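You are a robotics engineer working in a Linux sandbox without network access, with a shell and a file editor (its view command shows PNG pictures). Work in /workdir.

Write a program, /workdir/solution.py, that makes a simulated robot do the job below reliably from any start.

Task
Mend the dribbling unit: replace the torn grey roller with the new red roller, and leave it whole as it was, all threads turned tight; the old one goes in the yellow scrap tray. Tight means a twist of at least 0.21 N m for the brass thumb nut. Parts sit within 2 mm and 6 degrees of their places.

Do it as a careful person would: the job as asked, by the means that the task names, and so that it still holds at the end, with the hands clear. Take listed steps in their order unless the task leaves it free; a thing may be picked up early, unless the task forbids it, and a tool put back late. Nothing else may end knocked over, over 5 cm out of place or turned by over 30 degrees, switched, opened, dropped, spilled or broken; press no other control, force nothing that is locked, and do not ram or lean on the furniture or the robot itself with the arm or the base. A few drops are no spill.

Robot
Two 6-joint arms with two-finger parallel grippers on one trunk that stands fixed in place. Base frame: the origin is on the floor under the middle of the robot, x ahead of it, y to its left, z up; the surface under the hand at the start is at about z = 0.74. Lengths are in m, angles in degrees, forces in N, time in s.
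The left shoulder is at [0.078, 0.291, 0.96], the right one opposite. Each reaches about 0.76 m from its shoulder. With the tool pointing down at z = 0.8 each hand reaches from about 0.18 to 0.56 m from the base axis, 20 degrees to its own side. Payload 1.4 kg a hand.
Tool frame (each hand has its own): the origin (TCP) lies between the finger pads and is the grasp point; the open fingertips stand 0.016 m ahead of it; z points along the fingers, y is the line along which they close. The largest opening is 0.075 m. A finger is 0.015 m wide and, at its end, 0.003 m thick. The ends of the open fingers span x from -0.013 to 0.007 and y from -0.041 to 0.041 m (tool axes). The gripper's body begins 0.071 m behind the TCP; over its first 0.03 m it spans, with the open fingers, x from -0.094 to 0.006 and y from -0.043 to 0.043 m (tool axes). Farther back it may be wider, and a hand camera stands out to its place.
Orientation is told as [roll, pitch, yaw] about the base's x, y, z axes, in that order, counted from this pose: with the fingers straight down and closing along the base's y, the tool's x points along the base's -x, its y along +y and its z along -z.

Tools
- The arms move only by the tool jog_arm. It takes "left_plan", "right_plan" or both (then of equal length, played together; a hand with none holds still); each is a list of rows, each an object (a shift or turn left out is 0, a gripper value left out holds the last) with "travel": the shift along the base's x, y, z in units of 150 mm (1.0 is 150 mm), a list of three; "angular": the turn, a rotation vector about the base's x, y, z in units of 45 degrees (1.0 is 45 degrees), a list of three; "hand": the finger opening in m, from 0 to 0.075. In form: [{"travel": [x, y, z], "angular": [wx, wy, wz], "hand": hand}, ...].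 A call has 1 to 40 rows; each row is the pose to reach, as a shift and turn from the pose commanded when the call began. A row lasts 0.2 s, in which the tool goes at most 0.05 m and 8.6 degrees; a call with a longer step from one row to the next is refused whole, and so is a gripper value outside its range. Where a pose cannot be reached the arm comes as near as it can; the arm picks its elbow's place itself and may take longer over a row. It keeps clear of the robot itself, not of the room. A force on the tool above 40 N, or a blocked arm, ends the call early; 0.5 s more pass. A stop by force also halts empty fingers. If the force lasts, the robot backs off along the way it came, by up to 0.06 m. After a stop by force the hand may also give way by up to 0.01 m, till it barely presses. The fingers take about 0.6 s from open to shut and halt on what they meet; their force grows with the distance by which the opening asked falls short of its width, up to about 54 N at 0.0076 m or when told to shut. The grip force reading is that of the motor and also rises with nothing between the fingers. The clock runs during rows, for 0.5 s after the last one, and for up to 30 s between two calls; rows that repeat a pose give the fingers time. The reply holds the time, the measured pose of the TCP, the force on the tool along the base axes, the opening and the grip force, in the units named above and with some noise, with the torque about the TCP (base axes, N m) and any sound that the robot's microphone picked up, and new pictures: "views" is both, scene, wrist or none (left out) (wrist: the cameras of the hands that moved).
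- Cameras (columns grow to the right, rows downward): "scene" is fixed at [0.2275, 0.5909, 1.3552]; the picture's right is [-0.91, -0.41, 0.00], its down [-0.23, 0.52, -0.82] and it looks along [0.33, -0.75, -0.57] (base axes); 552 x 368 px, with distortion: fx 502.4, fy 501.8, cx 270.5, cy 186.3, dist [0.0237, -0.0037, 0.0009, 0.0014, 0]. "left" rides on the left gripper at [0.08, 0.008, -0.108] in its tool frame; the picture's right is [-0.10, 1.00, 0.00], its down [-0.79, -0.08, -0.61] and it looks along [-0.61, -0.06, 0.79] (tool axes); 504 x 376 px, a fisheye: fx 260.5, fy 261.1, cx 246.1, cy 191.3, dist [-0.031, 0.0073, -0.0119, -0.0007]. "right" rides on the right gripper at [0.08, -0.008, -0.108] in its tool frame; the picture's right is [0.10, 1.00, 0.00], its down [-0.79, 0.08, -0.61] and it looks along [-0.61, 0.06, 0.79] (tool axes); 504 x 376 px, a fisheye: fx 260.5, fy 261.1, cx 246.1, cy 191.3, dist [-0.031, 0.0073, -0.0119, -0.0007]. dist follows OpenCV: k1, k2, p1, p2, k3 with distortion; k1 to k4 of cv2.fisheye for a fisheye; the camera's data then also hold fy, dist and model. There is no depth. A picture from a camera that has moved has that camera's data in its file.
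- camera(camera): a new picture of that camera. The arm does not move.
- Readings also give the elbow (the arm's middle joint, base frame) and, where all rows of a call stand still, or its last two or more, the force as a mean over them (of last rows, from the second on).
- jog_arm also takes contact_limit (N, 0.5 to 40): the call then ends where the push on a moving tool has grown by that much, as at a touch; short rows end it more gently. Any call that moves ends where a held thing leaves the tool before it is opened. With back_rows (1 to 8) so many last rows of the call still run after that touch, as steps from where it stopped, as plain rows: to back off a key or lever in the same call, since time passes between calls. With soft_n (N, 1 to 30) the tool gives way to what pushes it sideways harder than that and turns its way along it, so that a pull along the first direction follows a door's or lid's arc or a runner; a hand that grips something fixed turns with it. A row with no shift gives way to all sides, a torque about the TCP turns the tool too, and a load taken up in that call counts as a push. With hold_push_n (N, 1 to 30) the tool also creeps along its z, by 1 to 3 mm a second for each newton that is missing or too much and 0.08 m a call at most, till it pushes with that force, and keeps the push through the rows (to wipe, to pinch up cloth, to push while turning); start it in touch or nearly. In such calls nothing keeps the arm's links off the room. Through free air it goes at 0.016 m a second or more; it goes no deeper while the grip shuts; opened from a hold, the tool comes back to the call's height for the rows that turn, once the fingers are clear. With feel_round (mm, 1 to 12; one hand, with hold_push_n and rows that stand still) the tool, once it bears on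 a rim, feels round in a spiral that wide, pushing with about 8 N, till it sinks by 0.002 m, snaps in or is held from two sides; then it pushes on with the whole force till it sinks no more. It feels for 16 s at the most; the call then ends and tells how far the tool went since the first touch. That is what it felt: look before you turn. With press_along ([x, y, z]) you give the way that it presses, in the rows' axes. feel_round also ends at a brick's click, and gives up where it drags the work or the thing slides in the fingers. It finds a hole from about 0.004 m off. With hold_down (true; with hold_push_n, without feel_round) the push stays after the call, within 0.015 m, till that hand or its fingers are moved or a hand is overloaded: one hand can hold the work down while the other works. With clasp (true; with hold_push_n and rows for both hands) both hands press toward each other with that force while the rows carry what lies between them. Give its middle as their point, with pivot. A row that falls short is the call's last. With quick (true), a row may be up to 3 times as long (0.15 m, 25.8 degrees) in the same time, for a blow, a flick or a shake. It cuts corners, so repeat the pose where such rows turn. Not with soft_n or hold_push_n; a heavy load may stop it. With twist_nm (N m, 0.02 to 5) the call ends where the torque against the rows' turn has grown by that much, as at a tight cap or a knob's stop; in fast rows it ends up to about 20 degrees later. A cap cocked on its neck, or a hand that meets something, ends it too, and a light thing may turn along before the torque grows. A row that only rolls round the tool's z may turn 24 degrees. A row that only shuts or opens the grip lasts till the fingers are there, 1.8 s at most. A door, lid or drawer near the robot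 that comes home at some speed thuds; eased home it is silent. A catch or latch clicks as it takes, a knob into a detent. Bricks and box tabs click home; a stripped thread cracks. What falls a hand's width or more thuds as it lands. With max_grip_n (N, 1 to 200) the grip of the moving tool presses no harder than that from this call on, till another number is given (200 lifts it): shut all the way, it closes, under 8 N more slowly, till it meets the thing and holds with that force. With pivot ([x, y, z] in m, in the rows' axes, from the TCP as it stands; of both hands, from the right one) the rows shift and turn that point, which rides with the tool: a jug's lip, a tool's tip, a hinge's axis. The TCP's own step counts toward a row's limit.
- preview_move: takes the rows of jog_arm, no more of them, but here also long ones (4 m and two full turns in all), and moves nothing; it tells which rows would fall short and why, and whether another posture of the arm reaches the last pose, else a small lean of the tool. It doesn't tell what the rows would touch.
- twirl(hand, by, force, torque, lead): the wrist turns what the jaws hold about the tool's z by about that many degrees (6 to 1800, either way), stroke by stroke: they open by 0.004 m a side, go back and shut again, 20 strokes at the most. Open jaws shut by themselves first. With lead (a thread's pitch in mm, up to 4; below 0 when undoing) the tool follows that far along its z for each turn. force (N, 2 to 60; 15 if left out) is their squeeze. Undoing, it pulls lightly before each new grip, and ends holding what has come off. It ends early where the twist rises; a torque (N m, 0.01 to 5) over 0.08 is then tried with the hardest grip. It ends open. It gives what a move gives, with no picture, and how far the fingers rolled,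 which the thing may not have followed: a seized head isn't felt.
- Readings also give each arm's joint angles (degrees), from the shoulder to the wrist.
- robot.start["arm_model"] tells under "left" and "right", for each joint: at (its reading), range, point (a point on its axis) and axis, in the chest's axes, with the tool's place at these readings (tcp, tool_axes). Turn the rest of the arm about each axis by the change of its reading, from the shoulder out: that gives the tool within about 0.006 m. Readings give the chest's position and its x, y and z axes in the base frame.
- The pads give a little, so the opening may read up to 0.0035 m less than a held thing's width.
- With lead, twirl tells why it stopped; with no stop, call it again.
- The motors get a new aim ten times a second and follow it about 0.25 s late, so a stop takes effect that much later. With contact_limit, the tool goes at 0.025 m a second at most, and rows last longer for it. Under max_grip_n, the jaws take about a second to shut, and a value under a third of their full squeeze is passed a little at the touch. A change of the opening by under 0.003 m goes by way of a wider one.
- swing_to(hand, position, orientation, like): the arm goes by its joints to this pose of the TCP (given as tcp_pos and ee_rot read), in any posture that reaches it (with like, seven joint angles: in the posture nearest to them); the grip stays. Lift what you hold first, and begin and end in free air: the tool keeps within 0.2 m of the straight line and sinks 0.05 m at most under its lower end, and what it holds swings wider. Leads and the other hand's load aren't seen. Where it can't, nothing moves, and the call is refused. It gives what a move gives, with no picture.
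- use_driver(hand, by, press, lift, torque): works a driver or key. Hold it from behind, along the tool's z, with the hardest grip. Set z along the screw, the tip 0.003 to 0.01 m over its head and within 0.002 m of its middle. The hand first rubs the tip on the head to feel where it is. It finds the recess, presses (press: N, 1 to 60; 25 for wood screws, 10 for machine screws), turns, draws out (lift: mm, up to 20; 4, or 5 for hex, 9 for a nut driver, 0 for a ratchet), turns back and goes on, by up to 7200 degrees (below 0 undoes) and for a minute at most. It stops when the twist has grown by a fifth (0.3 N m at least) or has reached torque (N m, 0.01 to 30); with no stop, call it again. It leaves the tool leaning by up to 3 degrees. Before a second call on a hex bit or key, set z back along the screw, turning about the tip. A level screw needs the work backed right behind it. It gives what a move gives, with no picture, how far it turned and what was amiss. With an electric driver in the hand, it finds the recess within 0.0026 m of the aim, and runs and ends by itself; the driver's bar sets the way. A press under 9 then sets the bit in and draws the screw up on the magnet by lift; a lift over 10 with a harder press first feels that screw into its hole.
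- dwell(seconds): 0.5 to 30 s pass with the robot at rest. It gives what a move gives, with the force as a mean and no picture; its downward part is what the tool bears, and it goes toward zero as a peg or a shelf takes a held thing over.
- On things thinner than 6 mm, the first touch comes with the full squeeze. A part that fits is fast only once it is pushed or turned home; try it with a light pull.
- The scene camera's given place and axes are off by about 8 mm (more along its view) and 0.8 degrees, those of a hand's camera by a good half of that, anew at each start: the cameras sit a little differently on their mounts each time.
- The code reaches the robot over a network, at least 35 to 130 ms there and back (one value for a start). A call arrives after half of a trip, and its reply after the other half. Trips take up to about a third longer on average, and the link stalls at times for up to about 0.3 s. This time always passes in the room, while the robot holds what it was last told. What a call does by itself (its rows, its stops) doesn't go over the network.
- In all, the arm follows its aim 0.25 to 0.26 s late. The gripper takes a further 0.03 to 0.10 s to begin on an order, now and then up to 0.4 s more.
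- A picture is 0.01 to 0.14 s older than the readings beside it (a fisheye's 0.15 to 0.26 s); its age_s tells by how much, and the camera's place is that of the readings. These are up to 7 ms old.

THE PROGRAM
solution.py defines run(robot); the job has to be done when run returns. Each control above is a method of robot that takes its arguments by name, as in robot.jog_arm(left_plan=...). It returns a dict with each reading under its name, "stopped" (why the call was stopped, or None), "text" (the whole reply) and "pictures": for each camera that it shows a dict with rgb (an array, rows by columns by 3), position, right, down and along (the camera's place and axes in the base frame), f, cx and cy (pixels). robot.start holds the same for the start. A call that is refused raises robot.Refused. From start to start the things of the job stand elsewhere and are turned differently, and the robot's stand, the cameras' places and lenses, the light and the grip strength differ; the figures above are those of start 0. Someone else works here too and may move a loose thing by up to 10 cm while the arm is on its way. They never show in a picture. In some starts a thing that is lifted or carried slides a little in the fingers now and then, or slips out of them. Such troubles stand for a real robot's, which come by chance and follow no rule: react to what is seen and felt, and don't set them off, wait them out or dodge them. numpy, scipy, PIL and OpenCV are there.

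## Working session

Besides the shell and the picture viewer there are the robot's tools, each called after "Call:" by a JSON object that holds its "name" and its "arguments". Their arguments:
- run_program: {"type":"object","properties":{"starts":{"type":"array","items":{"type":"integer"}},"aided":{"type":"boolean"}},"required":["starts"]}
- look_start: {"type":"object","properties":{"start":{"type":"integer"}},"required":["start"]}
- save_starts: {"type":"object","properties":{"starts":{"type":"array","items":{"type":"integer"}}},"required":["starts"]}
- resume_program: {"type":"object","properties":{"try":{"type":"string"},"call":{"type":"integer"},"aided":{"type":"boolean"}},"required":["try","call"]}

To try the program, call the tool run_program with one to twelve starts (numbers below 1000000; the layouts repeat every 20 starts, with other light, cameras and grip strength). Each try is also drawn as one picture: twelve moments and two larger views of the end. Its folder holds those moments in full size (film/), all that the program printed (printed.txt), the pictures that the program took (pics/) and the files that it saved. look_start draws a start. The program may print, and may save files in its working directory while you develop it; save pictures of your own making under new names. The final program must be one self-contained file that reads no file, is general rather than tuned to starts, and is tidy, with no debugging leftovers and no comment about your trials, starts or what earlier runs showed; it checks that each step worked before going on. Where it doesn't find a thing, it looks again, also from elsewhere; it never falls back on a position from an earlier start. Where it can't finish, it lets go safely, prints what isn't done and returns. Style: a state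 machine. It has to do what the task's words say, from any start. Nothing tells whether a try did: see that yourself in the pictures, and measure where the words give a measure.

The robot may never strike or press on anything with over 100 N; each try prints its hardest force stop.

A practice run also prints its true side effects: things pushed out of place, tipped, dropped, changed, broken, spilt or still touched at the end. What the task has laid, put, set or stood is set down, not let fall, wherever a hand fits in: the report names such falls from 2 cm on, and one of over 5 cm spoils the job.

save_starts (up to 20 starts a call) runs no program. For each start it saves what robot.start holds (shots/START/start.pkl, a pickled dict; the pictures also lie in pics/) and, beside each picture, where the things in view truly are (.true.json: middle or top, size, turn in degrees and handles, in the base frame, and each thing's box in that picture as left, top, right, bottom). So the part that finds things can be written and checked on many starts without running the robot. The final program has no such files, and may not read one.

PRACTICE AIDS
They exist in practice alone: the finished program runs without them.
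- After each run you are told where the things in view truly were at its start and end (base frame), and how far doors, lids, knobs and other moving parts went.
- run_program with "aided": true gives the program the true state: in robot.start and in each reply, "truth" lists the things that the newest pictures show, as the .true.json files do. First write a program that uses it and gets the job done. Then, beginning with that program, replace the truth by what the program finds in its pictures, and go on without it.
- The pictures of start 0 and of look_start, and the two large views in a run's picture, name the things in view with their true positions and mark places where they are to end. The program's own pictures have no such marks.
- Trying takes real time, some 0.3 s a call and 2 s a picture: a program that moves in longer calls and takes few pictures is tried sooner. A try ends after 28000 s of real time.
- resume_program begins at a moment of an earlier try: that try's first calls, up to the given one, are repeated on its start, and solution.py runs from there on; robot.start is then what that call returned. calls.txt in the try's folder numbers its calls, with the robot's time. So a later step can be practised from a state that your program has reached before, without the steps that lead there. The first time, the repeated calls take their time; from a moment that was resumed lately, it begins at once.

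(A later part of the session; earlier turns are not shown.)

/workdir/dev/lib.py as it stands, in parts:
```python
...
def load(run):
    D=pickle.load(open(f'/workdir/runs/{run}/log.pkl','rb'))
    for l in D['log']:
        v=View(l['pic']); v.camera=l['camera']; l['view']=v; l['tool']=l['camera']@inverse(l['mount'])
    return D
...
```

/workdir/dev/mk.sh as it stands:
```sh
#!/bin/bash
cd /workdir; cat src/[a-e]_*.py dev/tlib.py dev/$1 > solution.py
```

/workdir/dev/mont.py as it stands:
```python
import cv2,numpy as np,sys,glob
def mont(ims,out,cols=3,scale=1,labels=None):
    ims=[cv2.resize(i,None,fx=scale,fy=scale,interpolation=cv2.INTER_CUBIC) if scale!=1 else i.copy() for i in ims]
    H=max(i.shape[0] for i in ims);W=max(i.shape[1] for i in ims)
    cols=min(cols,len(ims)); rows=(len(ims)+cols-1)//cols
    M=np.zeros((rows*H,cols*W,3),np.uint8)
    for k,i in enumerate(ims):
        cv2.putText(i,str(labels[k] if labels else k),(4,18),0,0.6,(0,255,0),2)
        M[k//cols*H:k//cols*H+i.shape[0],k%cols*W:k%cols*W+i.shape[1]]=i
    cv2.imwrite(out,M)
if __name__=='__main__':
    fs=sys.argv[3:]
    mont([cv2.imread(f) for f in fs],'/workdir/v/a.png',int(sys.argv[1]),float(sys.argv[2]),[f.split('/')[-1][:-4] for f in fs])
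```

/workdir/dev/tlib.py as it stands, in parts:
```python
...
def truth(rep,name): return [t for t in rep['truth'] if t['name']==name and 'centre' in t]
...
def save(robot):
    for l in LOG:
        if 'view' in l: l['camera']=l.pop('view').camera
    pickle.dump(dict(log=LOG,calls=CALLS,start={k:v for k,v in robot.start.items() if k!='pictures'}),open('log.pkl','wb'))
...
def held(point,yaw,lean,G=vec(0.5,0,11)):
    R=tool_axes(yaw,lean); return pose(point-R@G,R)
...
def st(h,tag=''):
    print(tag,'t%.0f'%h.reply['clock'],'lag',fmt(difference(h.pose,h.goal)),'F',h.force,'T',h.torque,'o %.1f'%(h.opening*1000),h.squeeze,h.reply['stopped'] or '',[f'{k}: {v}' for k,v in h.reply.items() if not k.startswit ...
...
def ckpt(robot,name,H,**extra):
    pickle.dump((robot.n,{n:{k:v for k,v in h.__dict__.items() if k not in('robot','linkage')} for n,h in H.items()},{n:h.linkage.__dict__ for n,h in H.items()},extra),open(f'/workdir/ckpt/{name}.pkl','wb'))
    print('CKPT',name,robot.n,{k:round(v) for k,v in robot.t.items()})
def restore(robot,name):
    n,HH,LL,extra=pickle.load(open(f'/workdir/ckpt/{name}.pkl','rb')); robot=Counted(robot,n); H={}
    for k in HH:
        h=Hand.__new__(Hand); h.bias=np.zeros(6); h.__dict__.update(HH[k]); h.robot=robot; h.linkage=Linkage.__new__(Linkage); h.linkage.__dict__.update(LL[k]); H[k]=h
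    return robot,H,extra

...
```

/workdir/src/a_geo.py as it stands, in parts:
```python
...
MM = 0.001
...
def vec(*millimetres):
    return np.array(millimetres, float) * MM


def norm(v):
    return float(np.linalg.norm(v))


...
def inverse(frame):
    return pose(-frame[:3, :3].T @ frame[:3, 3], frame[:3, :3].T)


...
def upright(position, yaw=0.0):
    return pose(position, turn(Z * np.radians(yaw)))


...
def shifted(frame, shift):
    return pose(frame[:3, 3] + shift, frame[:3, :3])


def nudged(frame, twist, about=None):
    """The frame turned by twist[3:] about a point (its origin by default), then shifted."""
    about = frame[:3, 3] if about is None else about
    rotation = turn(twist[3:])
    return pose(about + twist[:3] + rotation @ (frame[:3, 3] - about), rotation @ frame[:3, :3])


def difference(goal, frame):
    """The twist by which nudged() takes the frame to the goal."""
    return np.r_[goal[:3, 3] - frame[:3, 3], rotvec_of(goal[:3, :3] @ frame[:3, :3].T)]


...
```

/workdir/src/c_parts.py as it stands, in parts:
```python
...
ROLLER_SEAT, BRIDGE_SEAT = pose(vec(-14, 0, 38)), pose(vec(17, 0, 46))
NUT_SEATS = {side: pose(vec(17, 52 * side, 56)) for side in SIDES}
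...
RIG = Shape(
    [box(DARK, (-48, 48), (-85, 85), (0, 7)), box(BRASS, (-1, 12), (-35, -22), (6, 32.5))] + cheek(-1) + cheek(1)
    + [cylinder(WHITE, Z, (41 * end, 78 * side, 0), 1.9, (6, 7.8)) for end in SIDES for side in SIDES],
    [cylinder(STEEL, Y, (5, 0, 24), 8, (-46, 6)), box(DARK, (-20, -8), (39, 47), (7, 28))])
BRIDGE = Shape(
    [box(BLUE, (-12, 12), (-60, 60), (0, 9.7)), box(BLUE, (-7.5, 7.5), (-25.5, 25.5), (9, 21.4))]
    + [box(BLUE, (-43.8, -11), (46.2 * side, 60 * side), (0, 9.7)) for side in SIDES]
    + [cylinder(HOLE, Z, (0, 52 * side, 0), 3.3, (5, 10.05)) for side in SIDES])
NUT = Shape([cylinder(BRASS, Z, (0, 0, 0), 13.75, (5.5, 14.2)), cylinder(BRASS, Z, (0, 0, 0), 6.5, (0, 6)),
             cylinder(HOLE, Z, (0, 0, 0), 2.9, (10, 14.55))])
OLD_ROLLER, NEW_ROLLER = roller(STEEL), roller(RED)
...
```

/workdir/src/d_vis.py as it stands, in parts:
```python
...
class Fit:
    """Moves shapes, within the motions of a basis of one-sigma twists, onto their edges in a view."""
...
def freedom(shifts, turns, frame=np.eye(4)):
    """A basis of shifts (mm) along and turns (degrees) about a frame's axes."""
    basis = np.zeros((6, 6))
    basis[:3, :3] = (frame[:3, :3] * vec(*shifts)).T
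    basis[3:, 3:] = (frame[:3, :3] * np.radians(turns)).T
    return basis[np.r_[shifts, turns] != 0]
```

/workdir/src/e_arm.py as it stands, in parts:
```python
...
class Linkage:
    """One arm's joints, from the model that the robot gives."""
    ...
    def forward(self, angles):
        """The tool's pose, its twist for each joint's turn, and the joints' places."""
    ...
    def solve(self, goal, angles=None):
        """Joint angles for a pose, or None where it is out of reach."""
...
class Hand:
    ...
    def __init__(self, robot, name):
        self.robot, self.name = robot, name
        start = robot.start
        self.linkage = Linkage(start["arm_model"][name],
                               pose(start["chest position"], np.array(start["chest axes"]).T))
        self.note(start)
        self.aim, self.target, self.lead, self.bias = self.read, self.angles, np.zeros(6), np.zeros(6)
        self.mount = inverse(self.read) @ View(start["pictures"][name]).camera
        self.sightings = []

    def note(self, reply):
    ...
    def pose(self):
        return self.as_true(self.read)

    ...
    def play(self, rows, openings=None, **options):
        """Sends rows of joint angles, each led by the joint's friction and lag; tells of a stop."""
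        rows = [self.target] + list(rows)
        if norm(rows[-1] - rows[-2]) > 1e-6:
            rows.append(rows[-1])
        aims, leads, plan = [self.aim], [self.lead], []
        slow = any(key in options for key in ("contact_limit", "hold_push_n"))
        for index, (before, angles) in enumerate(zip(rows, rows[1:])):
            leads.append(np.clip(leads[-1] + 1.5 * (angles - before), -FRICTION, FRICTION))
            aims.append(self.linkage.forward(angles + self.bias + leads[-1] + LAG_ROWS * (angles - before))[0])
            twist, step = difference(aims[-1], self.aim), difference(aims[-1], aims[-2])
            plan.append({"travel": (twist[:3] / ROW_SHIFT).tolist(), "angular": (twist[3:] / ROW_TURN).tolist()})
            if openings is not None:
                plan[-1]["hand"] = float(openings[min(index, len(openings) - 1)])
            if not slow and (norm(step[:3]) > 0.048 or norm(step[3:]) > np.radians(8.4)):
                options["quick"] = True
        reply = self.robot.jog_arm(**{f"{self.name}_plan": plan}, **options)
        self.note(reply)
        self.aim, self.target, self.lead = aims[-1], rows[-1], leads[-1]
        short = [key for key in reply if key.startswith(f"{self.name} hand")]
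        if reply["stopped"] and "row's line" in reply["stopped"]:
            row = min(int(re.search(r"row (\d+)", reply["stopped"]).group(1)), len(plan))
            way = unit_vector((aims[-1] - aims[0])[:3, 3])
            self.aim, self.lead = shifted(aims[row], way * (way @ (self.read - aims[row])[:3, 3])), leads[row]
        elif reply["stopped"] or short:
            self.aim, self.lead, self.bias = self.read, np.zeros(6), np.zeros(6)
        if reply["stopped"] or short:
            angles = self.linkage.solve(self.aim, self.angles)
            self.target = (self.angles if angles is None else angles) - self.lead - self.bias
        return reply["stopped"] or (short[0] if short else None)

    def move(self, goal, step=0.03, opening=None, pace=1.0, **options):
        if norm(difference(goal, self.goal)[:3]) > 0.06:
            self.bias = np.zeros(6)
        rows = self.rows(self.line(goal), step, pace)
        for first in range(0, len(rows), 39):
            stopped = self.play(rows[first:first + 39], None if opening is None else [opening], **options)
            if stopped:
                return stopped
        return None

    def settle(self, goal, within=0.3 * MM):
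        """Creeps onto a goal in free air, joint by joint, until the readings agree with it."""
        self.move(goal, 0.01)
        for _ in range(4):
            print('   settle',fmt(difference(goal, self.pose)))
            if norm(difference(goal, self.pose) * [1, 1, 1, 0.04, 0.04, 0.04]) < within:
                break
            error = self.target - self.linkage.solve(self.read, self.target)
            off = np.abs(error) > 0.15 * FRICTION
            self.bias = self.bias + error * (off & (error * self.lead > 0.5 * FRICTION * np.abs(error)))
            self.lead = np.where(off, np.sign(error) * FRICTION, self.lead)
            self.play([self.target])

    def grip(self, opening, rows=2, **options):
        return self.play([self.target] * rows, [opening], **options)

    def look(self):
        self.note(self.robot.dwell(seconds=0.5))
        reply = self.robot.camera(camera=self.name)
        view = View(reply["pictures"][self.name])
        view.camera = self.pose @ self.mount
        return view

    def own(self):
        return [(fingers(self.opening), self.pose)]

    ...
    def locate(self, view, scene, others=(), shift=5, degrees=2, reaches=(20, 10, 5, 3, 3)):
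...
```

```bash
cd /workdir/dev && cat > q11.py <<'EOF'
from lib import *
np.set_printoptions(formatter={'float':lambda x:'%6.2f'%x})
R=pickle.load(open('../runs/016_start7/sysid.pkl','rb'))
D=pickle.load(open('../runs/016_start7/log.pkl','rb'))
n,HH,LL,extra=pickle.load(open('/workdir/ckpt/bare54.pkl','rb'))
K=Linkage.__new__(Linkage); K.__dict__.update(LL['left'])
q0=D['calls'][-1]['target']; print(np.degrees(q0))
T0=K.forward(q0)[0]
def fmt(tw): return np.r_[tw[:3]*1000,np.degrees(tw[3:])]
for r in R:
    aim=K.forward(q0+np.radians(r['a'])*np.array([0.5,.7,-.7,1,1,1]))[0]
    print('%5.1f'%r['a'],fmt(difference(aim,T0)),fmt(difference(r['read'],aim)),np.degrees(r['angles'])-r['a']*np.array([0.5,.7,-.7,1,1,1]),r['F'])
EOF
python3 q11.py
```

```text
[ 17.78  43.34  79.55  29.13  97.95  16.60]
  0.0 [  0.00   0.00   0.00   0.00   0.00   0.00] [  0.88   0.19  -2.29  -0.16  -0.12   0.42] [ -0.08   0.16   0.25  -0.53   0.05   0.40] [  5.10  -1.00  -0.80]
 -1.2 [  2.49   2.15   4.07  -0.78  -0.85  -1.02] [ -2.01   1.24  -4.16   0.18   0.62   0.60] [  0.02   0.30   0.11   0.27   0.35   0.50] [  6.40  -2.00  -0.40]
 -1.1 [  2.28   1.97   3.73  -0.71  -0.78  -0.93] [ -1.61   1.42  -3.72   0.12   0.45   0.31] [ -0.13   0.23   0.28  -0.03   0.05   0.20] [  4.10  -2.20  -0.20]
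 -1.0 [  2.08   1.79   3.39  -0.65  -0.71  -0.85] [ -1.80   1.40  -3.77   0.05   0.48   0.23] [ -0.08   0.16   0.45  -0.13  -0.05   0.10] [  5.10  -1.80  -0.80]
 -0.9 [  1.87   1.60   3.05  -0.59  -0.64  -0.76] [ -1.19  -0.32  -2.93  -0.01   0.21   0.04] [  0.07   0.09   0.32  -0.23  -0.05   0.10] [ -1.90   0.90  -1.10]
 -0.8 [  1.66   1.42   2.70  -0.52  -0.56  -0.68] [  1.11  -0.24  -0.59  -0.16  -0.17   0.01] [ -0.08   0.12  -0.01  -0.33  -0.15   0.00] [ -3.60   1.10   0.10]
 -0.7 [  1.46   1.25   2.36  -0.46  -0.49  -0.59] [  1.52  -0.06  -0.05  -0.31  -0.24  -0.13] [ -0.13   0.05  -0.04  -0.43  -0.25  -0.10] [ -3.30   1.80  -0.70]
 -0.6 [  1.25   1.07   2.02  -0.39  -0.42  -0.51] [  1.53  -0.38   0.19  -0.28  -0.31  -0.26] [ -0.08  -0.02   0.13  -0.53  -0.35  -0.20] [ -1.60   0.00   0.20]
 -0.5 [  1.04   0.89   1.69  -0.33  -0.35  -0.42] [  1.73  -0.20   0.53  -0.35  -0.38  -0.35] [ -0.13  -0.09   0.20  -0.63  -0.45  -0.30] [ -1.50   0.10   0.20]
 -0.4 [  0.84   0.71   1.35  -0.26  -0.28  -0.34] [  2.44  -0.82   2.07  -0.50  -0.45  -0.38] [ -0.18  -0.06  -0.13  -0.33  -0.55  -0.30] [ -1.70   1.10   0.60]
 -0.3 [  0.63   0.53   1.01  -0.20  -0.21  -0.25] [  2.45  -0.75   2.10  -0.48  -0.52  -0.42] [ -0.13  -0.13  -0.06  -0.43  -0.65  -0.40] [ -1.20   0.10   1.50]
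 -0.2 [  0.42   0.35   0.67  -0.13  -0.14  -0.17] [  2.36  -1.27   2.14  -0.63  -0.49  -0.55] [ -0.18  -0.20   0.01  -0.53  -0.75  -0.40] [ -3.90   1.70   0.40]
 -0.1 [  0.21   0.18   0.34  -0.07  -0.07  -0.08] [  2.57  -1.09   2.48  -0.70  -0.56  -0.63] [ -0.23  -0.17  -0.02  -0.63  -0.85  -0.50] [ -3.70   1.60   0.50]
  0.0 [  0.00   0.00   0.00   0.00   0.00   0.00] [  2.58  -0.91   2.71  -0.77  -0.63  -0.72] [ -0.28  -0.34   0.15  -0.73  -0.95  -0.60] [  1.20   0.40   0.90]
  0.1 [ -0.21  -0.18  -0.34   0.07   0.07   0.08] [  1.99  -2.14   1.85  -0.40  -0.29  -0.86] [ -0.03  -0.01  -0.28  -0.23  -0.65  -0.70] [ -6.20   1.10   0.60]
  0.2 [ -0.42  -0.35  -0.67   0.13   0.14   0.17] [  0.90  -1.26   1.18  -0.21  -0.26  -0.60] [  0.02  -0.08  -0.01  -0.23  -0.35  -0.50] [  1.70  -0.40   0.70]
  0.3 [ -0.63  -0.53  -1.00   0.20   0.21   0.25] [  1.01  -0.89   1.42  -0.19  -0.33  -0.53] [ -0.03  -0.15   0.16  -0.33  -0.35  -0.50] [  0.60  -0.50   1.80]
  0.4 [ -0.84  -0.70  -1.34   0.27   0.27   0.34] [ -0.18  -0.81   0.45  -0.17  -0.19  -0.67] [  0.02  -0.32   0.43  -0.43  -0.45  -0.50] [  0.70   0.30   0.50]
  0.5 [ -1.05  -0.88  -1.67   0.33   0.34   0.42] [ -0.17  -0.74   0.58  -0.24  -0.16  -0.75] [ -0.03  -0.39   0.60  -0.53  -0.55  -0.60] [  2.70   0.20   0.20]
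  0.6 [ -1.26  -1.05  -2.00   0.40   0.41   0.50] [  1.04  -1.56   1.91  -0.22  -0.53  -0.89] [  0.02  -0.36   0.27  -0.63  -0.45  -0.70] [ -5.00   3.40   0.10]
  0.7 [ -1.47  -1.22  -2.33   0.47   0.48   0.59] [  1.35  -1.69   1.25  -0.20  -0.39  -0.52] [  0.07  -0.03  -0.06  -0.33  -0.35  -0.40] [ -5.40   1.80   0.20]
  0.8 [ -1.69  -1.40  -2.66   0.54   0.54   0.67] [  1.26  -1.02   1.58  -0.27  -0.36  -0.51] [  0.02  -0.20   0.01  -0.33  -0.45  -0.40] [ -4.80   2.00  -0.10]
  0.9 [ -1.90  -1.57  -2.99   0.61   0.61   0.76] [  1.48  -1.34   1.81  -0.34  -0.43  -0.59] [ -0.03  -0.17   0.08  -0.43  -0.45  -0.50] [ -3.10   1.40   0.20]
  1.0 [ -2.11  -1.74  -3.32   0.67   0.68   0.84] [  1.69  -1.17   2.13  -0.41  -0.49  -0.67] [ -0.08  -0.24   0.15  -0.53  -0.55  -0.50] [ -3.00   1.90  -0.20]
  1.1 [ -2.33  -1.91  -3.65   0.74   0.74   0.92] [  1.50  -0.80   1.86  -0.48  -0.46  -0.76] [ -0.13  -0.31   0.32  -0.63  -0.65  -0.60] [  0.60   0.20   0.50]
  1.2 [ -2.54  -2.09  -3.98   0.81   0.81   1.01] [  1.52  -1.03   2.19  -0.55  -0.52  -0.84] [ -0.18  -0.38   0.39  -0.73  -0.75  -0.70] [  0.10   0.30   1.40]
  1.1 [ -2.33  -1.91  -3.65   0.74   0.74   0.92] [  1.20  -1.20   1.56  -0.48  -0.46  -0.76] [ -0.03  -0.31   0.32  -0.63  -0.65  -0.60] [ -0.60   0.30   1.80]
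  1.0 [ -2.11  -1.74  -3.32   0.67   0.68   0.84] [  0.99  -1.37   1.23  -0.41  -0.29  -0.67] [  0.02  -0.24   0.25  -0.53  -0.55  -0.50] [  0.00  -0.40   0.10]
  0.9 [ -1.90  -1.57  -2.99   0.61   0.61   0.76] [  0.88  -1.44   0.91  -0.34  -0.33  -0.59] [ -0.03  -0.17   0.18  -0.43  -0.45  -0.40] [ -4.70   1.30  -0.40]
  0.8 [ -1.69  -1.40  -2.66   0.54   0.54   0.67] [  0.76  -1.72   0.68  -0.27  -0.26  -0.51] [  0.02  -0.10   0.11  -0.33  -0.35  -0.30] [ -4.30   1.00   0.00]
  0.7 [ -1.47  -1.22  -2.33   0.47   0.48   0.59] [  0.85  -1.19   0.45  -0.20  -0.19  -0.32] [  0.07  -0.03  -0.06  -0.23  -0.25  -0.20] [ -0.50   0.60   0.20]
  0.6 [ -1.26  -1.05  -2.00   0.40   0.41   0.50] [  1.24  -1.96   1.21  -0.13  -0.23  -0.24] [  0.12   0.04  -0.33  -0.03  -0.15  -0.10] [ -4.40   2.00   0.30]
  0.5 [ -1.05  -0.88  -1.67   0.33   0.34   0.42] [ -1.27  -0.04  -1.22   0.01   0.24  -0.11] [ -0.03   0.11   0.10   0.17  -0.05  -0.10] [  3.50  -1.20   0.60]
  0.4 [ -0.84  -0.70  -1.34   0.27   0.27   0.34] [ -1.78  -0.31  -1.75   0.08   0.41  -0.02] [  0.12   0.08   0.03   0.17   0.05   0.00] [  4.00  -0.10   0.60]
  0.3 [ -0.63  -0.53  -1.00   0.20   0.21   0.25] [ -1.69  -0.29  -1.98   0.15   0.38   0.06] [  0.07   0.25  -0.04   0.37   0.05   0.10] [ -1.30   0.00  -0.40]
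  0.2 [ -0.42  -0.35  -0.67   0.13   0.14   0.17] [ -1.40  -0.46  -1.92   0.22   0.45   0.15] [  0.12   0.32  -0.21   0.47   0.15   0.20] [ -1.70   0.80  -0.90]
  0.1 [ -0.21  -0.18  -0.34   0.07   0.07   0.08] [ -2.11   0.76  -3.35   0.28   0.62   0.23] [  0.07   0.29   0.12   0.37   0.25   0.20] [  4.60  -2.50  -1.30]
 -0.0 [  0.00   0.00   0.00   0.00   0.00   0.00] [ -1.92   0.49  -3.59   0.35   0.49   0.31] [  0.12   0.36   0.05   0.17   0.35   0.30] [  4.80  -2.10  -0.30]
 -0.1 [  0.21   0.18   0.34  -0.07  -0.07  -0.08] [ -2.03   0.31  -3.82   0.42   0.56   0.40] [  0.17   0.43  -0.02   0.27   0.45   0.40] [  0.30   0.40  -0.70]
 -0.2 [  0.42   0.35   0.67  -0.13  -0.14  -0.17] [ -1.94   0.93  -4.06   0.48   0.63   0.48] [  0.12   0.40  -0.09   0.37   0.55   0.40] [  2.30  -1.30  -1.50]
 -0.3 [  0.63   0.53   1.01  -0.20  -0.21  -0.25] [ -1.75   0.55  -3.40   0.11   0.49   0.53] [  0.07   0.27   0.14   0.17   0.25   0.50] [  5.20  -2.40  -0.70]
 -0.4 [  0.84   0.71   1.35  -0.26  -0.28  -0.34] [ -1.66   0.78  -3.63   0.18   0.56   0.61] [  0.02   0.34   0.07   0.27   0.25   0.60] [  5.40  -2.70  -0.10]
 -0.5 [  1.04   0.89   1.69  -0.33  -0.35  -0.42] [ -1.97   0.60  -3.87   0.24   0.63   0.70] [  0.07   0.41  -0.00   0.27   0.35   0.70] [  3.60  -0.80  -0.60]
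 -0.6 [  1.25   1.07   2.02  -0.39  -0.42  -0.51] [ -2.17   0.52  -4.21   0.22   0.70   0.73] [  0.12   0.48  -0.07   0.37   0.45   0.80] [  4.10  -1.90  -1.60]
 -0.7 [  1.46   1.25   2.36  -0.46  -0.49  -0.59] [ -2.08   0.64  -4.45   0.29   0.67   0.32] [  0.07   0.45  -0.04   0.37   0.25   0.30] [  1.30  -0.50  -1.30]
 -0.8 [  1.66   1.42   2.70  -0.52  -0.56  -0.68] [ -2.19   0.36  -4.59   0.36   0.74   0.40] [  0.12   0.52  -0.11   0.47   0.35   0.40] [  0.80  -0.10  -1.30]
 -0.9 [  1.87   1.60   3.05  -0.59  -0.64  -0.76] [ -1.89   0.48  -4.33   0.42   0.81   0.49] [  0.07   0.59  -0.28   0.57   0.45   0.40] [  1.40  -0.60  -1.40]
 -1.0 [  2.08   1.79   3.39  -0.65  -0.71  -0.85] [ -1.50   0.10  -3.67   0.05   0.58   0.53] [  0.02   0.46  -0.05   0.27   0.15   0.50] [  5.50  -3.30  -0.70]
 -1.1 [  2.28   1.97   3.73  -0.71  -0.78  -0.93] [ -1.41   0.62  -4.02   0.11   0.65   0.61] [ -0.03   0.53  -0.12   0.37   0.15   0.50] [  5.90  -1.80  -1.00]
 -1.2 [  2.49   2.15   4.07  -0.78  -0.85  -1.02] [ -1.61   0.54  -4.36   0.18   0.72   0.70] [  0.02   0.60  -0.19   0.47   0.25   0.60] [  4.60  -1.60  -1.30]
  0.0 [  0.00   0.00   0.00   0.00   0.00   0.00] [  1.78  -0.71   1.11  -0.59  -0.43  -0.62] [ -0.18  -0.14   0.15  -0.63  -0.75  -0.50] [ -4.80   1.10   0.30]
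 -1.2 [  2.49   2.15   4.07  -0.78  -0.85  -1.02] [ -1.71   1.04  -4.26   0.18   0.82   0.50] [ -0.08   0.60  -0.29   0.47   0.15   0.50] [  1.20   0.50  -1.30]
  0.0 [  0.00   0.00   0.00   0.00   0.00   0.00] [  2.58  -1.01   1.51  -0.51  -0.43  -0.57] [ -0.18  -0.14  -0.05  -0.53  -0.75  -0.50] [ -5.30   1.30   0.50]
  0.0 [  0.00   0.00   0.00   0.00   0.00   0.00] [  2.08  -1.51   1.61  -0.51  -0.43  -0.57] [ -0.08  -0.04  -0.05  -0.53  -0.65  -0.40] [ -1.80   1.20   0.40]
  0.0 [  0.00   0.00   0.00   0.00   0.00   0.00] [  2.08  -1.51   1.41  -0.51  -0.43  -0.57] [ -0.08  -0.04  -0.05  -0.53  -0.65  -0.40] [ -1.50   1.10   0.70]
  1.2 [ -2.54  -2.09  -3.98   0.81   0.81   1.01] [  1.62  -0.83   1.29  -0.54  -0.62  -0.84] [ -0.08  -0.38   0.59  -1.13  -0.65  -0.70] [ -4.30   1.90   0.30]
  0.0 [  0.00   0.00   0.00   0.00   0.00   0.00] [ -1.42   0.59  -3.59   0.26   0.68   0.47] [  0.02   0.56  -0.35   0.67   0.25   0.40] [  2.60  -1.30   0.20]
  0.0 [  0.00   0.00   0.00   0.00   0.00   0.00] [ -2.12   0.49  -4.09   0.35   0.69   0.51] [  0.02   0.46  -0.15   0.47   0.25   0.40] [  4.90  -1.40   0.20]
  0.0 [  0.00   0.00   0.00   0.00   0.00   0.00] [ -2.22   0.49  -3.99   0.26   0.68   0.47] [  0.02   0.46  -0.15   0.47   0.25   0.40] [  4.90  -1.60  -1.30]
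 -3.0 [  6.12   5.48  10.36  -1.87  -2.21  -2.57] [ -2.74   1.80  -4.64   0.51   0.88   1.00] [  0.02   0.46  -0.05   0.67   0.75   0.80] [  4.90  -1.60  -0.40]
  0.0 [  0.00   0.00   0.00   0.00   0.00   0.00] [  2.68  -1.51   1.91  -0.59  -0.63  -0.92] [ -0.18  -0.14   0.15  -0.83  -0.85  -0.80] [ -4.60   2.80   0.70]
  0.0 [  0.00   0.00   0.00   0.00   0.00   0.00] [  1.98  -1.11   1.41  -0.42  -0.53  -0.62] [ -0.08  -0.14   0.05  -0.63  -0.55  -0.50] [ -3.70   1.90  -0.20]
  3.0 [ -6.43  -5.10  -9.77   2.09   1.94   2.49] [  3.11  -1.72   2.28  -0.89  -0.53  -1.10] [ -0.18  -0.14   0.05  -0.83  -1.15  -0.90] [ -5.00   1.50  -0.30]
  0.0 [  0.00   0.00   0.00   0.00   0.00   0.00] [ -2.12   1.99  -4.29   0.61   0.79   0.96] [  0.02   0.56  -0.15   0.77   0.65   0.70] [  4.80  -1.40  -0.80]
  0.0 [  0.00   0.00   0.00   0.00   0.00   0.00] [ -1.42   1.09  -3.69   0.35   0.59   0.51] [  0.02   0.46  -0.15   0.47   0.35   0.40] [  4.40  -1.00  -1.20]
```

```bash
cd /workdir && python3 - <<'EOF'
import re
p='src/e_arm.py'; s=open(p).read()
s=s.replace("self.aim, self.target, self.lead, self.bias = self.read, self.angles, np.zeros(6), np.zeros(6)","self.aim, self.target, self.lead = self.read, self.angles, np.zeros(6)")
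s=s.replace("angles + self.bias + leads","angles + leads")
s=s.replace("self.aim, self.lead, self.bias = self.read, np.zeros(6), np.zeros(6)","self.aim, self.lead = self.read, np.zeros(6)")
s=s.replace(" - self.lead - self.bias"," - self.lead")
s=s.replace("""        if norm(difference(goal, self.goal)[:3]) > 0.06:
            self.bias = np.zeros(6)
""","")
a=s.index("    def settle"); b=s.index("    def grip(self")
s=s[:a]+s[b:]
open(p,'w').write(s)
EOF
cat > dev/t2.py <<'EOF'
def tp(h,name): return [(np.array(t['centre'])*1000,t['yaw'],t['tilt']) for t in truth(h.reply,name)]
def see(h,shape,T,B,others=(),reach=(24,12,6,3,3),tag=''):
    v=h.look(tag); f=Fit(v,[(shape,T)],h.own()+list(others),B,T[:3,3],reach); print('see',tag,'%.2f'%f.match,fmt(f.amounts@B)); return f.motion@T
def pick(h,shape,T,grasp,wide,shut):
    h.move(shifted(T@grasp,Z*0.1),opening=wide); h.move(shifted(T@grasp,Z*0.04))
    T=see(h,shape,T,freedom((6,6,1.5),(0,0,4)),tag='hover')
    h.move(shifted(T@grasp,Z*0.018)); T=see(h,shape,T,freedom((2,2,1),(0,0,2)),tag='low',reach=(10,5,3,3))
    h.move(T@grasp,step=0.006); st(h,'at'); h.grip(shut); st(h,'gripped')
    rel=inverse(h.pose)@T
    h.move(shifted(T@grasp,Z*0.03),step=0.01)
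    T2=see(h,shape,h.pose@rel,freedom((1.5,1.5,1.5),(1,3,1),h.pose),tag='held',reach=(10,5,3,3))
    rel=inverse(h.pose)@T2
    h.move(shifted(T@grasp,Z*0.1))
    return rel
def hover(h,shape,rel,seat,scene,heights):
    c=np.zeros(6)
    for z in heights:
        g=shifted(seat,Z*z*MM)@inverse(rel); h.move(nudged(g,c),step=0.006); v=h.look('over'); f=h.locate(v,scene,[(shape,h.pose@rel)]); print('locate %.2f'%f.match,fmt(f.amounts@freedom([5]*3,[2]*3)),fmt(h.offset))
        T=h.pose@rel; B=freedom((.7,.7,.7),(.5,1,.5),h.pose); f=Fit(v,[(shape,T)],h.own()+scene,B,T[:3,3],(6,3,3)); print('in hand %.2f'%f.match,fmt(f.amounts@B)); rel=inverse(h.pose)@f.motion@T
        c=difference(h.goal,h.pose); print('  z',z,'part off',fmt(difference(h.pose@rel,seat)),'lag',fmt(c))
    return rel,c
def press(h,rows=5,**o):
    r=h.robot.jog_arm(**{h.name+'_plan':[{"travel":[0,0,0]}]*rows},**o); before=h.read; h.note(r); print(o,'\n   ',[l for l in r['text'].split('\n') if not l.startswith(('left_','right_','chest'))]); print('    moved',fmt(difference(h.read,before)),'read-aim',fmt(difference(h.read,h.aim)),h.force,h.torque)
def find_aim(h):
    """estimate the hidden commanded pose after a press from a free-air move"""
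    r=h.robot.jog_arm(**{h.name+'_plan':[{"travel":[0,0,k*0.005/0.15]} for k in (1,2,3,4,4,4)]}); before=h.read; h.note(r); print('    after 20 up',fmt(difference(h.read,before)),'read-aim',fmt(difference(h.read,shifted(h.aim,Z*0.02))))
def resync(h):
    q=h.linkage.solve(h.read,h.angles); r=h.robot.swing_to(hand=h.name,position=h.reply[h.name+'_tcp_pos'],orientation=h.reply[h.name+'_ee_rot'],like=h.reply[h.name+'_joint angles']); h.aim=h.read; h.target=q; h.lead=np.zeros(6); h.note(r); print('    resync',fmt(difference(h.read,h.aim)),r['stopped'])
EOF
cat > dev/p14.py <<'EOF'
def run(robot):
  robot,H,E=restore(robot,'bare54')
  try:
    U=E['U']; h=H['left']; h.note(robot.start)
    h.move(shifted(h.goal,Z*0.05))
    S=[(RIG,U)]
    T=upright([0.404,0.235,0.753],16)
    rel=pick(h,NEW_ROLLER,T,held(vec(0,12,0),-90,25,vec(0,0,11)),0.045,0.018)
    seat=U@ROLLER_SEAT; h.move(shifted(seat,Z*0.075)@inverse(rel))
    rel,c=hover(h,NEW_ROLLER,rel,seat,S,(45,30,20)); print(tp(h,'new red roller'))
    press(h,15,hold_push_n=4,press_along=[0,0,-1]); print(tp(h,'new red roller'),fmt(difference(h.pose@rel,seat))); h.look('roller seated')
    r=robot.jog_arm(left_plan=[{"hand":0.034}]); h.note(r); print(tp(h,'new red roller')); find_aim(h); resync(h)
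    h.move(shifted(h.goal,Z*0.02),step=0.01); h.look('roller left'); print(tp(h,'new red roller')); h.move(shifted(h.goal,Z*0.04))
    S.append((NEW_ROLLER,seat))
    rel=pick(h,BRIDGE,pose([0.409,-0.017,0.74]),held(vec(0,0,18.5),0,30),0.07,0.04)
    seat=U@BRIDGE_SEAT; h.move(shifted(seat,Z*0.06)@inverse(rel))
    rel,c=hover(h,BRIDGE,rel,seat,S,(45,36,29)); print(tp(h,'blue clamp bridge'))
    ckpt(robot,'bridgeover54',H,U=U,rel=rel)
    press(h,15,hold_push_n=6,press_along=[0,0,-1],feel_round=4); print(tp(h,'blue clamp bridge'),fmt(difference(h.pose@rel,seat))); h.look('bridge seated')
    if (h.pose@rel)[2,3]-seat[2,3]>0.01: return
    r=robot.jog_arm(left_plan=[{"hand":0.062}]); h.note(r); print(tp(h,'blue clamp bridge')); find_aim(h); resync(h)
    h.move(shifted(h.goal,Z*0.02),step=0.01); h.look('bridge left'); print(tp(h,'blue clamp bridge')); h.move(shifted(h.goal,Z*0.03))
    S.append((BRIDGE,seat))
    ckpt(robot,'bridged54',H,U=U)
    rel=pick(h,NUT,pose([0.429,0.14,0.74]),held(vec(0,0,9.5),0,30),0.045,0.018)
    seat=U@NUT_SEATS[1]; h.move(shifted(seat,Z*0.06)@inverse(rel))
    rel,c=hover(h,NUT,rel,seat,S,(35,26,19)); print(tp(h,'brass thumb nut'))
    ckpt(robot,'nutover54',H,U=U,rel=rel)
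    press(h,15,hold_push_n=6,press_along=[0,0,-1],feel_round=4); print(tp(h,'brass thumb nut'),fmt(difference(h.pose@rel,seat))); h.look('nut seated')
  finally:
    save(robot)
EOF
sed -i 's#dev/tlib.py#dev/tlib.py dev/t2.py#' dev/mk.sh; dev/mk.sh p14.py
```

```text
(no output)
```

Call:
{"name": "resume_program", "arguments": {"try": "014_start7", "call": 199, "aided": true}}

```text
start 7: the program ran to its end; ended at 596 s after 93 calls; force stops 0; side effects: drib nut is still touched; picture: runs/017_start7/film.png
truly, at the start (base frame, m): new red roller middle [0.404, 0.235, 0.753], turned -74.0 degrees; blue clamp bridge middle [0.541, 0.1, 0.797], turned -90.0 degrees; brass thumb nut middle [0.557, 0.152, 0.803], turned -90.0 degrees; brass thumb nut middle [0.557, 0.048, 0.803], turned -90.0 degrees; torn grey roller middle [0.526, 0.1, 0.778], turned -90.0 degrees; yellow scrap tray top [0.55, -0.16, 0.744], turned -90.0 degrees; sponge middle [0.29, 0.32, 0.756]; yellow scrap tray middle [0.55, -0.16, 0.757], turned -90.0 degrees; orange ball middle [0.54, 0.45, 0.765], turned -90.0 degrees
truly, at the end (base frame, m): new red roller middle [0.522, 0.203, 0.753], turned 178.0 degrees; blue clamp bridge middle [0.541, 0.101, 0.797], turned -90.0 degrees; brass thumb nut middle [0.557, 0.152, 0.809], turned -71.0 degrees; brass thumb nut middle [0.429, 0.08, 0.747], turned -26.0 degrees; torn grey roller middle [0.347, 0.143, 0.753], turned -89.0 degrees; yellow scrap tray top [0.55, -0.16, 0.744], turned -90.0 degrees; leaflet middle [0.799, 0.076, 0.873], turned -96.0 degrees; orange ball middle [0.54, 0.45, 0.765], turned -90.0 degrees; sponge middle [0.29, 0.32, 0.756]; yellow scrap tray middle [0.55, -0.16, 0.757],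 turned -90.0 degrees
07, 0.0005, 0.0004]']
    moved [  0.70   5.00 -33.70  -0.29   1.29  -0.55] read-aim [  0.63   6.91 -32.72   0.11   1.43  -0.70] [-11.70  -1.70  11.60] [  0.47  -0.13   0.37]
[(array([542.00, 101.00, 798.00]), -90.0, 2)] [  2.11   4.22  -1.55  -0.28   0.80  -0.32]
[(array([541.00, 101.00, 797.00]), -90.0, 0)]
    after 20 up [  9.50   4.70   9.20   0.45  -1.19   0.15] read-aim [  8.93   9.81 -42.32   0.48   0.23  -0.70]
    resync [ -0.30  -0.40  -0.50  -0.00   0.10   0.00] None
[(array([541.00, 101.00, 797.00]), -90.0, 0)]
CKPT bridged54 266 {'jog_arm': 53, 'dwell': 11, 'camera': 16, 'swing_to': 1}
see hover 0.69 [ -1.48  -0.18  -1.34   0.00   0.00  -0.00]
see low 0.63 [ -0.66  -1.15   0.01   0.00   0.00   0.00]
at t558 lag [ -0.46   0.25  -0.45   0.00  -0.12   0.32] F [ -3.10   1.70   1.50] T [ -0.03  -0.03  -0.09] o 45.0 0.1  
gripped t560 lag [ -0.46   0.35  -0.55   0.00  -0.12   0.32] F [ -0.70   0.80   1.10] T [  0.00   0.06   0.04] o 26.4 46.3  
see held 0.70 [  0.14   0.32   0.03   0.06  -0.11  -0.00]
locate 0.49 [  0.76   1.64  -0.88  -0.20   0.08   0.05] [ -2.08  -1.91   3.31   1.17  -0.99  -0.56]
in hand 0.69 [  0.03   0.04  -0.11   0.03   0.43  -0.00]
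  z 35 part off [ -0.16  -2.47  34.01   0.03   0.23  -0.38] lag [ -0.53   0.78   1.68   0.18   0.11   0.31]
locate 0.54 [  0.41  -0.62   0.14   0.09   0.15  -0.04] [ -2.42  -1.18   3.06   1.06  -1.13  -0.52]
in hand 0.79 [  0.13  -0.09  -0.09  -0.06   0.14   0.00]
  z 26 part off [ -2.72   0.82  24.57   0.03   0.52  -0.13] lag [  1.84   0.58   2.76  -0.02  -0.42   0.48]
locate 0.54 [ -0.13   0.06   0.02  -0.07  -0.09   0.07] [ -2.26  -1.23   3.01   1.12  -1.03  -0.59]
in hand 0.77 [  0.08   0.07  -0.01   0.01  -0.07   0.00]
  z 19 part off [  0.26   0.11  19.74  -0.07   0.05  -0.12] lag [  1.77   0.45   1.95   0.12  -0.44   0.53]
[(array([558.00, 152.00, 823.00]), -66.0, 0), (array([429.00,  80.00, 747.00]), -26.0, 0)]
CKPT nutover54 289 {'jog_arm': 66, 'dwell': 15, 'camera': 22, 'swing_to': 1}
{'hold_push_n': 6, 'press_along': [0, 0, -1], 'feel_round': 4} 
    ['clock: 595.3', "left joints allow a turn about the tool's z of: [140.0, -100.0]", 'the left tool went since the first touch: [-0.0005, 0.0001, -0.0019]']
    moved [ -2.80   2.30 -17.30  -1.43  -6.16   0.72] read-aim [ -4.83   2.06 -16.70  -1.66  -5.67   0.27] [  5.80  -5.20   4.80] [  0.47   0.14   0.06]
[(array([557.00, 152.00, 809.00]), -71.0, 0), (array([429.00,  80.00, 747.00]), -26.0, 0)] [ -0.42   1.97   2.98  -1.62  -6.11   0.45]
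```

```bash
cd /workdir; cat runs/017_start7/printed.txt | cut -c1-700
```

```text
see hover 0.60 [ -1.75  -1.06  -0.21   0.00   0.00   0.16]
see low 0.62 [ -0.47  -1.04  -0.34   0.00   0.00  -0.14]
at t461 lag [ -0.63   1.16  -2.12   0.18   0.03  -0.08] F [ -2.10   0.20   1.60] T [  0.02   0.02  -0.03] o 44.6 0.0  
gripped t463 lag [ -0.43   1.06  -2.62   0.27   0.06  -0.07] F [ -2.40   0.20   1.70] T [ -0.02  -0.02   0.00] o 24.9 53.6  
see held 0.57 [  0.10  -0.38   0.16   0.19   0.06   0.09]
locate 0.64 [ -0.04  -1.43  -0.28  -0.09   0.36  -0.07] [  0.31   0.34   0.80   1.41  -1.70  -0.60]
in hand 0.04 [  0.33  -0.40   0.59   1.13  -0.00  -0.12]
  z 45 part off [  0.04   0.94  44.32   1.26  -0.34  -0.21] lag [  0.30   0.10   1.52  -0.03  -0.02   0.15]
locate 0.57 [  0.80   1.50   0.01  -0.04  -0.06   0.35] [ -0.56  -1.25   0.77   1.44  -1.62  -0.96]
in hand 0.03 [  0.57  -0.07   0.14   0.24  -0.00  -0.30]
  z 30 part off [ -0.02  -1.36  29.94   0.23   0.08  -0.57] lag [ -0.03  -0.14   1.71   0.02  -0.04   0.08]
locate 0.53 [ -0.44   0.09  -0.11   0.04  -0.12  -0.03] [ -0.11  -1.33   0.87   1.40  -1.49  -0.92]
in hand 0.02 [  0.27   0.10  -0.16  -0.00  -0.00  -0.14]
  z 20 part off [  0.52   0.24  20.40  -0.14   0.19   0.02] lag [  0.20  -0.37   1.29   0.12  -0.10  -0.04]
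[(array([522.00, 203.00, 753.00]), 178.0, 92)]
{'hold_push_n': 4, 'press_along': [0, 0, -1]} 
    ['clock: 484.6', "left joints allow a turn about the tool's z of: [40.0, -190.0]"]
    moved [ -0.50   0.00 -30.00  -0.01   0.18   0.01] read-aim [ -0.42   1.32 -28.76   0.31  -0.01  -0.33] [ -0.50  -0.30   1.40] [  0.05   0.01   0.01]
[(array([522.00, 203.00, 753.00]), 178.0, 92)] [ -0.07   0.28  -9.64  -0.16   0.39   0.07]
[(array([522.00, 203.00, 753.00]), 178.0, 92)]
    after 20 up [  7.00  -1.80  14.40  -0.22  -1.60   0.04] read-aim [  0.28   0.02 -34.96   0.10   0.07  -0.18]
    resync [ -0.10   0.70  -0.80   0.10   0.09   0.05] None
[(array([522.00, 203.00, 753.00]), 178.0, 92)]
see hover 0.81 [  1.48   1.26   0.76   0.00   0.00  -0.31]
see low 0.81 [ -0.11  -0.28   0.02   0.00   0.00   0.04]
at t503 lag [  0.72   1.30   0.37   0.15  -0.30   0.07] F [ -0.20   0.00   1.10] T [  0.04   0.03   0.05] o 69.9 0.0  
gripped t504 lag [  0.72   1.10   0.37   0.07  -0.30   0.02] F [ -0.60   0.90   3.50] T [ -0.09   0.05  -0.04] o 50.9 53.9  
see held 0.82 [ -0.16   1.19   0.45   0.08   0.36   0.15]
locate 0.50 [ -1.63  -0.69   0.62   0.18  -0.65   0.07] [ -1.48  -1.53   1.92   0.91  -0.97  -0.76]
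in hand 0.81 [  0.07  -0.07  -0.10  -0.04   0.11  -0.04]
  z 45 part off [ -0.43   1.21  42.56  -0.26   1.09  -0.41] lag [  1.50  -0.83   1.66   0.05  -0.38   0.30]
locate 0.50 [ -0.38  -1.64   1.17  -0.06  -0.30   0.00] [ -1.13   0.21   0.80   0.97  -0.70  -0.74]
in hand 0.80 [  0.02   0.06  -0.04  -0.02  -0.01  -0.00]
  z 36 part off [  0.15   1.94  33.18   0.30   0.05   0.20] lag [  1.68  -0.90   3.35  -0.21  -0.17   0.11]
locate 0.49 [ -0.19  -0.07  -1.00   0.00   0.27  -0.07] [ -0.97   0.25   1.83   0.97  -0.98  -0.66]
in hand 0.80 [  0.02  -0.01   0.03   0.01  -0.02   0.01]
  z 29 part off [  2.47   0.34  32.38   0.05  -0.45   0.22] lag [ -0.39  -1.16   1.03  -0.26  -0.01  -0.03]
[(array([543.00, 100.00, 829.00]), -89.0, 1)]
CKPT bridgeover54 256 {'jog_arm': 32, 'dwell': 9, 'camera': 14, 'swing_to': 1}
{'hold_push_n': 6, 'press_along': [0, 0, -1], 'feel_round': 4} 
    ['clock: 539.9', "left joints allow a turn about the tool's z of: [140.0, -100.0]", 'the left tool went since the first touch: [0.0007, 0.0005, 0.0004]']
    moved [  0.70   5.00 -33.70  -0.29   1.29  -0.55] read-aim [  0.63   6.91 -32.72   0.11   1.43  -0.70] [-11.70  -1.70  11.60] [  0.47  -0.13   0.37]
[(array([542.00, 101.00, 798.00]), -90.0, 2)] [  2.11   4.22  -1.55  -0.28   0.80  -0.32]
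[(array([541.00, 101.00, 797.00]), -90.0, 0)]
    after 20 up [  9.50   4.70   9.20   0.45  -1.19   0.15] read-aim [  8.93   9.81 -42.32   0.48   0.23  -0.70]
    resync [ -0.30  -0.40  -0.50  -0.00   0.10   0.00] None
[(array([541.00, 101.00, 797.00]), -90.0, 0)]
CKPT bridged54 266 {'jog_arm': 53, 'dwell': 11, 'camera': 16, 'swing_to': 1}
see hover 0.69 [ -1.48  -0.18  -1.34   0.00   0.00  -0.00]
see low 0.63 [ -0.66  -1.15   0.01   0.00   0.00   0.00]
at t558 lag [ -0.46   0.25  -0.45   0.00  -0.12   0.32] F [ -3.10   1.70   1.50] T [ -0.03  -0.03  -0.09] o 45.0 0.1  
gripped t560 lag [ -0.46   0.35  -0.55   0.00  -0.12   0.32] F [ -0.70   0.80   1.10] T [  0.00   0.06   0.04] o 26.4 46.3  
see held 0.70 [  0.14   0.32   0.03   0.06  -0.11  -0.00]
locate 0.49 [  0.76   1.64  -0.88  -0.20   0.08   0.05] [ -2.08  -1.91   3.31   1.17  -0.99  -0.56]
in hand 0.69 [  0.03   0.04  -0.11   0.03   0.43  -0.00]
  z 35 part off [ -0.16  -2.47  34.01   0.03   0.23  -0.38] lag [ -0.53   0.78   1.68   0.18   0.11   0.31]
locate 0.54 [  0.41  -0.62   0.14   0.09   0.15  -0.04] [ -2.42  -1.18   3.06   1.06  -1.13  -0.52]
in hand 0.79 [  0.13  -0.09  -0.09  -0.06   0.14   0.00]
  z 26 part off [ -2.72   0.82  24.57   0.03   0.52  -0.13] lag [  1.84   0.58   2.76  -0.02  -0.42   0.48]
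locate 0.54 [ -0.13   0.06   0.02  -0.07  -0.09   0.07] [ -2.26  -1.23   3.01   1.12  -1.03  -0.59]
in hand 0.77 [  0.08   0.07  -0.01   0.01  -0.07   0.00]
  z 19 part off [  0.26   0.11  19.74  -0.07   0.05  -0.12] lag [  1.77   0.45   1.95   0.12  -0.44   0.53]
[(array([558.00, 152.00, 823.00]), -66.0, 0), (array([429.00,  80.00, 747.00]), -26.0, 0)]
CKPT nutover54 289 {'jog_arm': 66, 'dwell': 15, 'camera': 22, 'swing_to': 1}
{'hold_push_n': 6, 'press_along': [0, 0, -1], 'feel_round': 4} 
    ['clock: 595.3', "left joints allow a turn about the tool's z of: [140.0, -100.0]", 'the left tool went since the first touch: [-0.0005, 0.0001, -0.0019]']
    moved [ -2.80   2.30 -17.30  -1.43  -6.16   0.72] read-aim [ -4.83   2.06 -16.70  -1.66  -5.67   0.27] [  5.80  -5.20   4.80] [  0.47   0.14   0.06]
[(array([557.00, 152.00, 809.00]), -71.0, 0), (array([429.00,  80.00, 747.00]), -26.0, 0)] [ -0.42   1.97   2.98  -1.62  -6.11   0.45]
```

```bash
cd /workdir/dev && cat > q12.py <<'EOF'
from lib import *
D=pickle.load(open('../runs/017_start7/log.pkl','rb'))
for c in D['calls'][:12]:
    print(c['clock'],c['n'],c['read'][:3,3],round(c['opening'],4),c['squeeze'],[(t['centre'],t['yaw']) for t in c['truth'] if t['name'].startswith('new')],[l for l in c['text'].split('\n') if not l.startswith(('left','right','chest','clock'))])
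EOF
python3 q12.py; python3 mont.py 4 1 $(ls ../runs/017_start7/pics/*left.png | sed -n '4,7p;14,15p;22,23p'); sed -n 198,215p ../runs/017_start7/calls.txt | cut -c1-200
```

```text
450.8 3 [0.56 0.07 0.87] 0.0743 0.1 [([0.404, 0.235, 0.753], -74.0)] []
454.4 12 [0.4  0.25 0.86] 0.0446 0.0 [([0.404, 0.235, 0.753], -74.0)] []
455.8 3 [0.4  0.25 0.8 ] 0.0446 0.0 [([0.404, 0.235, 0.753], -74.0)] []
458.4 1 [0.4  0.25 0.78] 0.0446 0.0 [([0.404, 0.235, 0.753], -74.0)] []
461.4 4 [0.4  0.25 0.76] 0.0446 0.0 [([0.404, 0.235, 0.753], -74.0)] []
463.1 2 [0.4  0.25 0.76] 0.0249 53.6 [([0.404, 0.235, 0.753], -74.0)] []
464.5 3 [0.4  0.25 0.79] 0.0249 53.6 [([0.402, 0.235, 0.783], -74.0)] []
467.3 3 [0.4  0.25 0.86] 0.0249 53.5 [([0.402, 0.235, 0.854], -74.0)] []
470.7 8 [0.53 0.12 0.86] 0.018 0.1 [([0.522, 0.203, 0.753], 178.0)] ['stopped in row 9 (left hand): the held thing left the tool; the commanded pose is now the measured one']
472.6 5 [0.53 0.12 0.83] 0.018 0.0 [([0.522, 0.203, 0.753], 178.0)] []
475.9 3 [0.53 0.12 0.81] 0.018 0.1 [([0.522, 0.203, 0.753], 178.0)] []
479.0 2 [0.53 0.12 0.8 ] 0.018 0.1 [([0.522, 0.203, 0.753], 178.0)] []
198 449.9 s dwell
199 449.3 s camera
200 450.8 s jog_arm
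201 454.4 s jog_arm
202 455.8 s jog_arm
203 456.9 s dwell
204 457.0 s camera
205 458.4 s jog_arm
206 459.4 s dwell
207 459.5 s camera
208 461.4 s jog_arm
209 463.1 s jog_arm
210 464.5 s jog_arm
211 465.6 s dwell
212 465.6 s camera
213 467.3 s jog_arm
214 470.7 s jog_arm
215 472.6 s jog_arm
```

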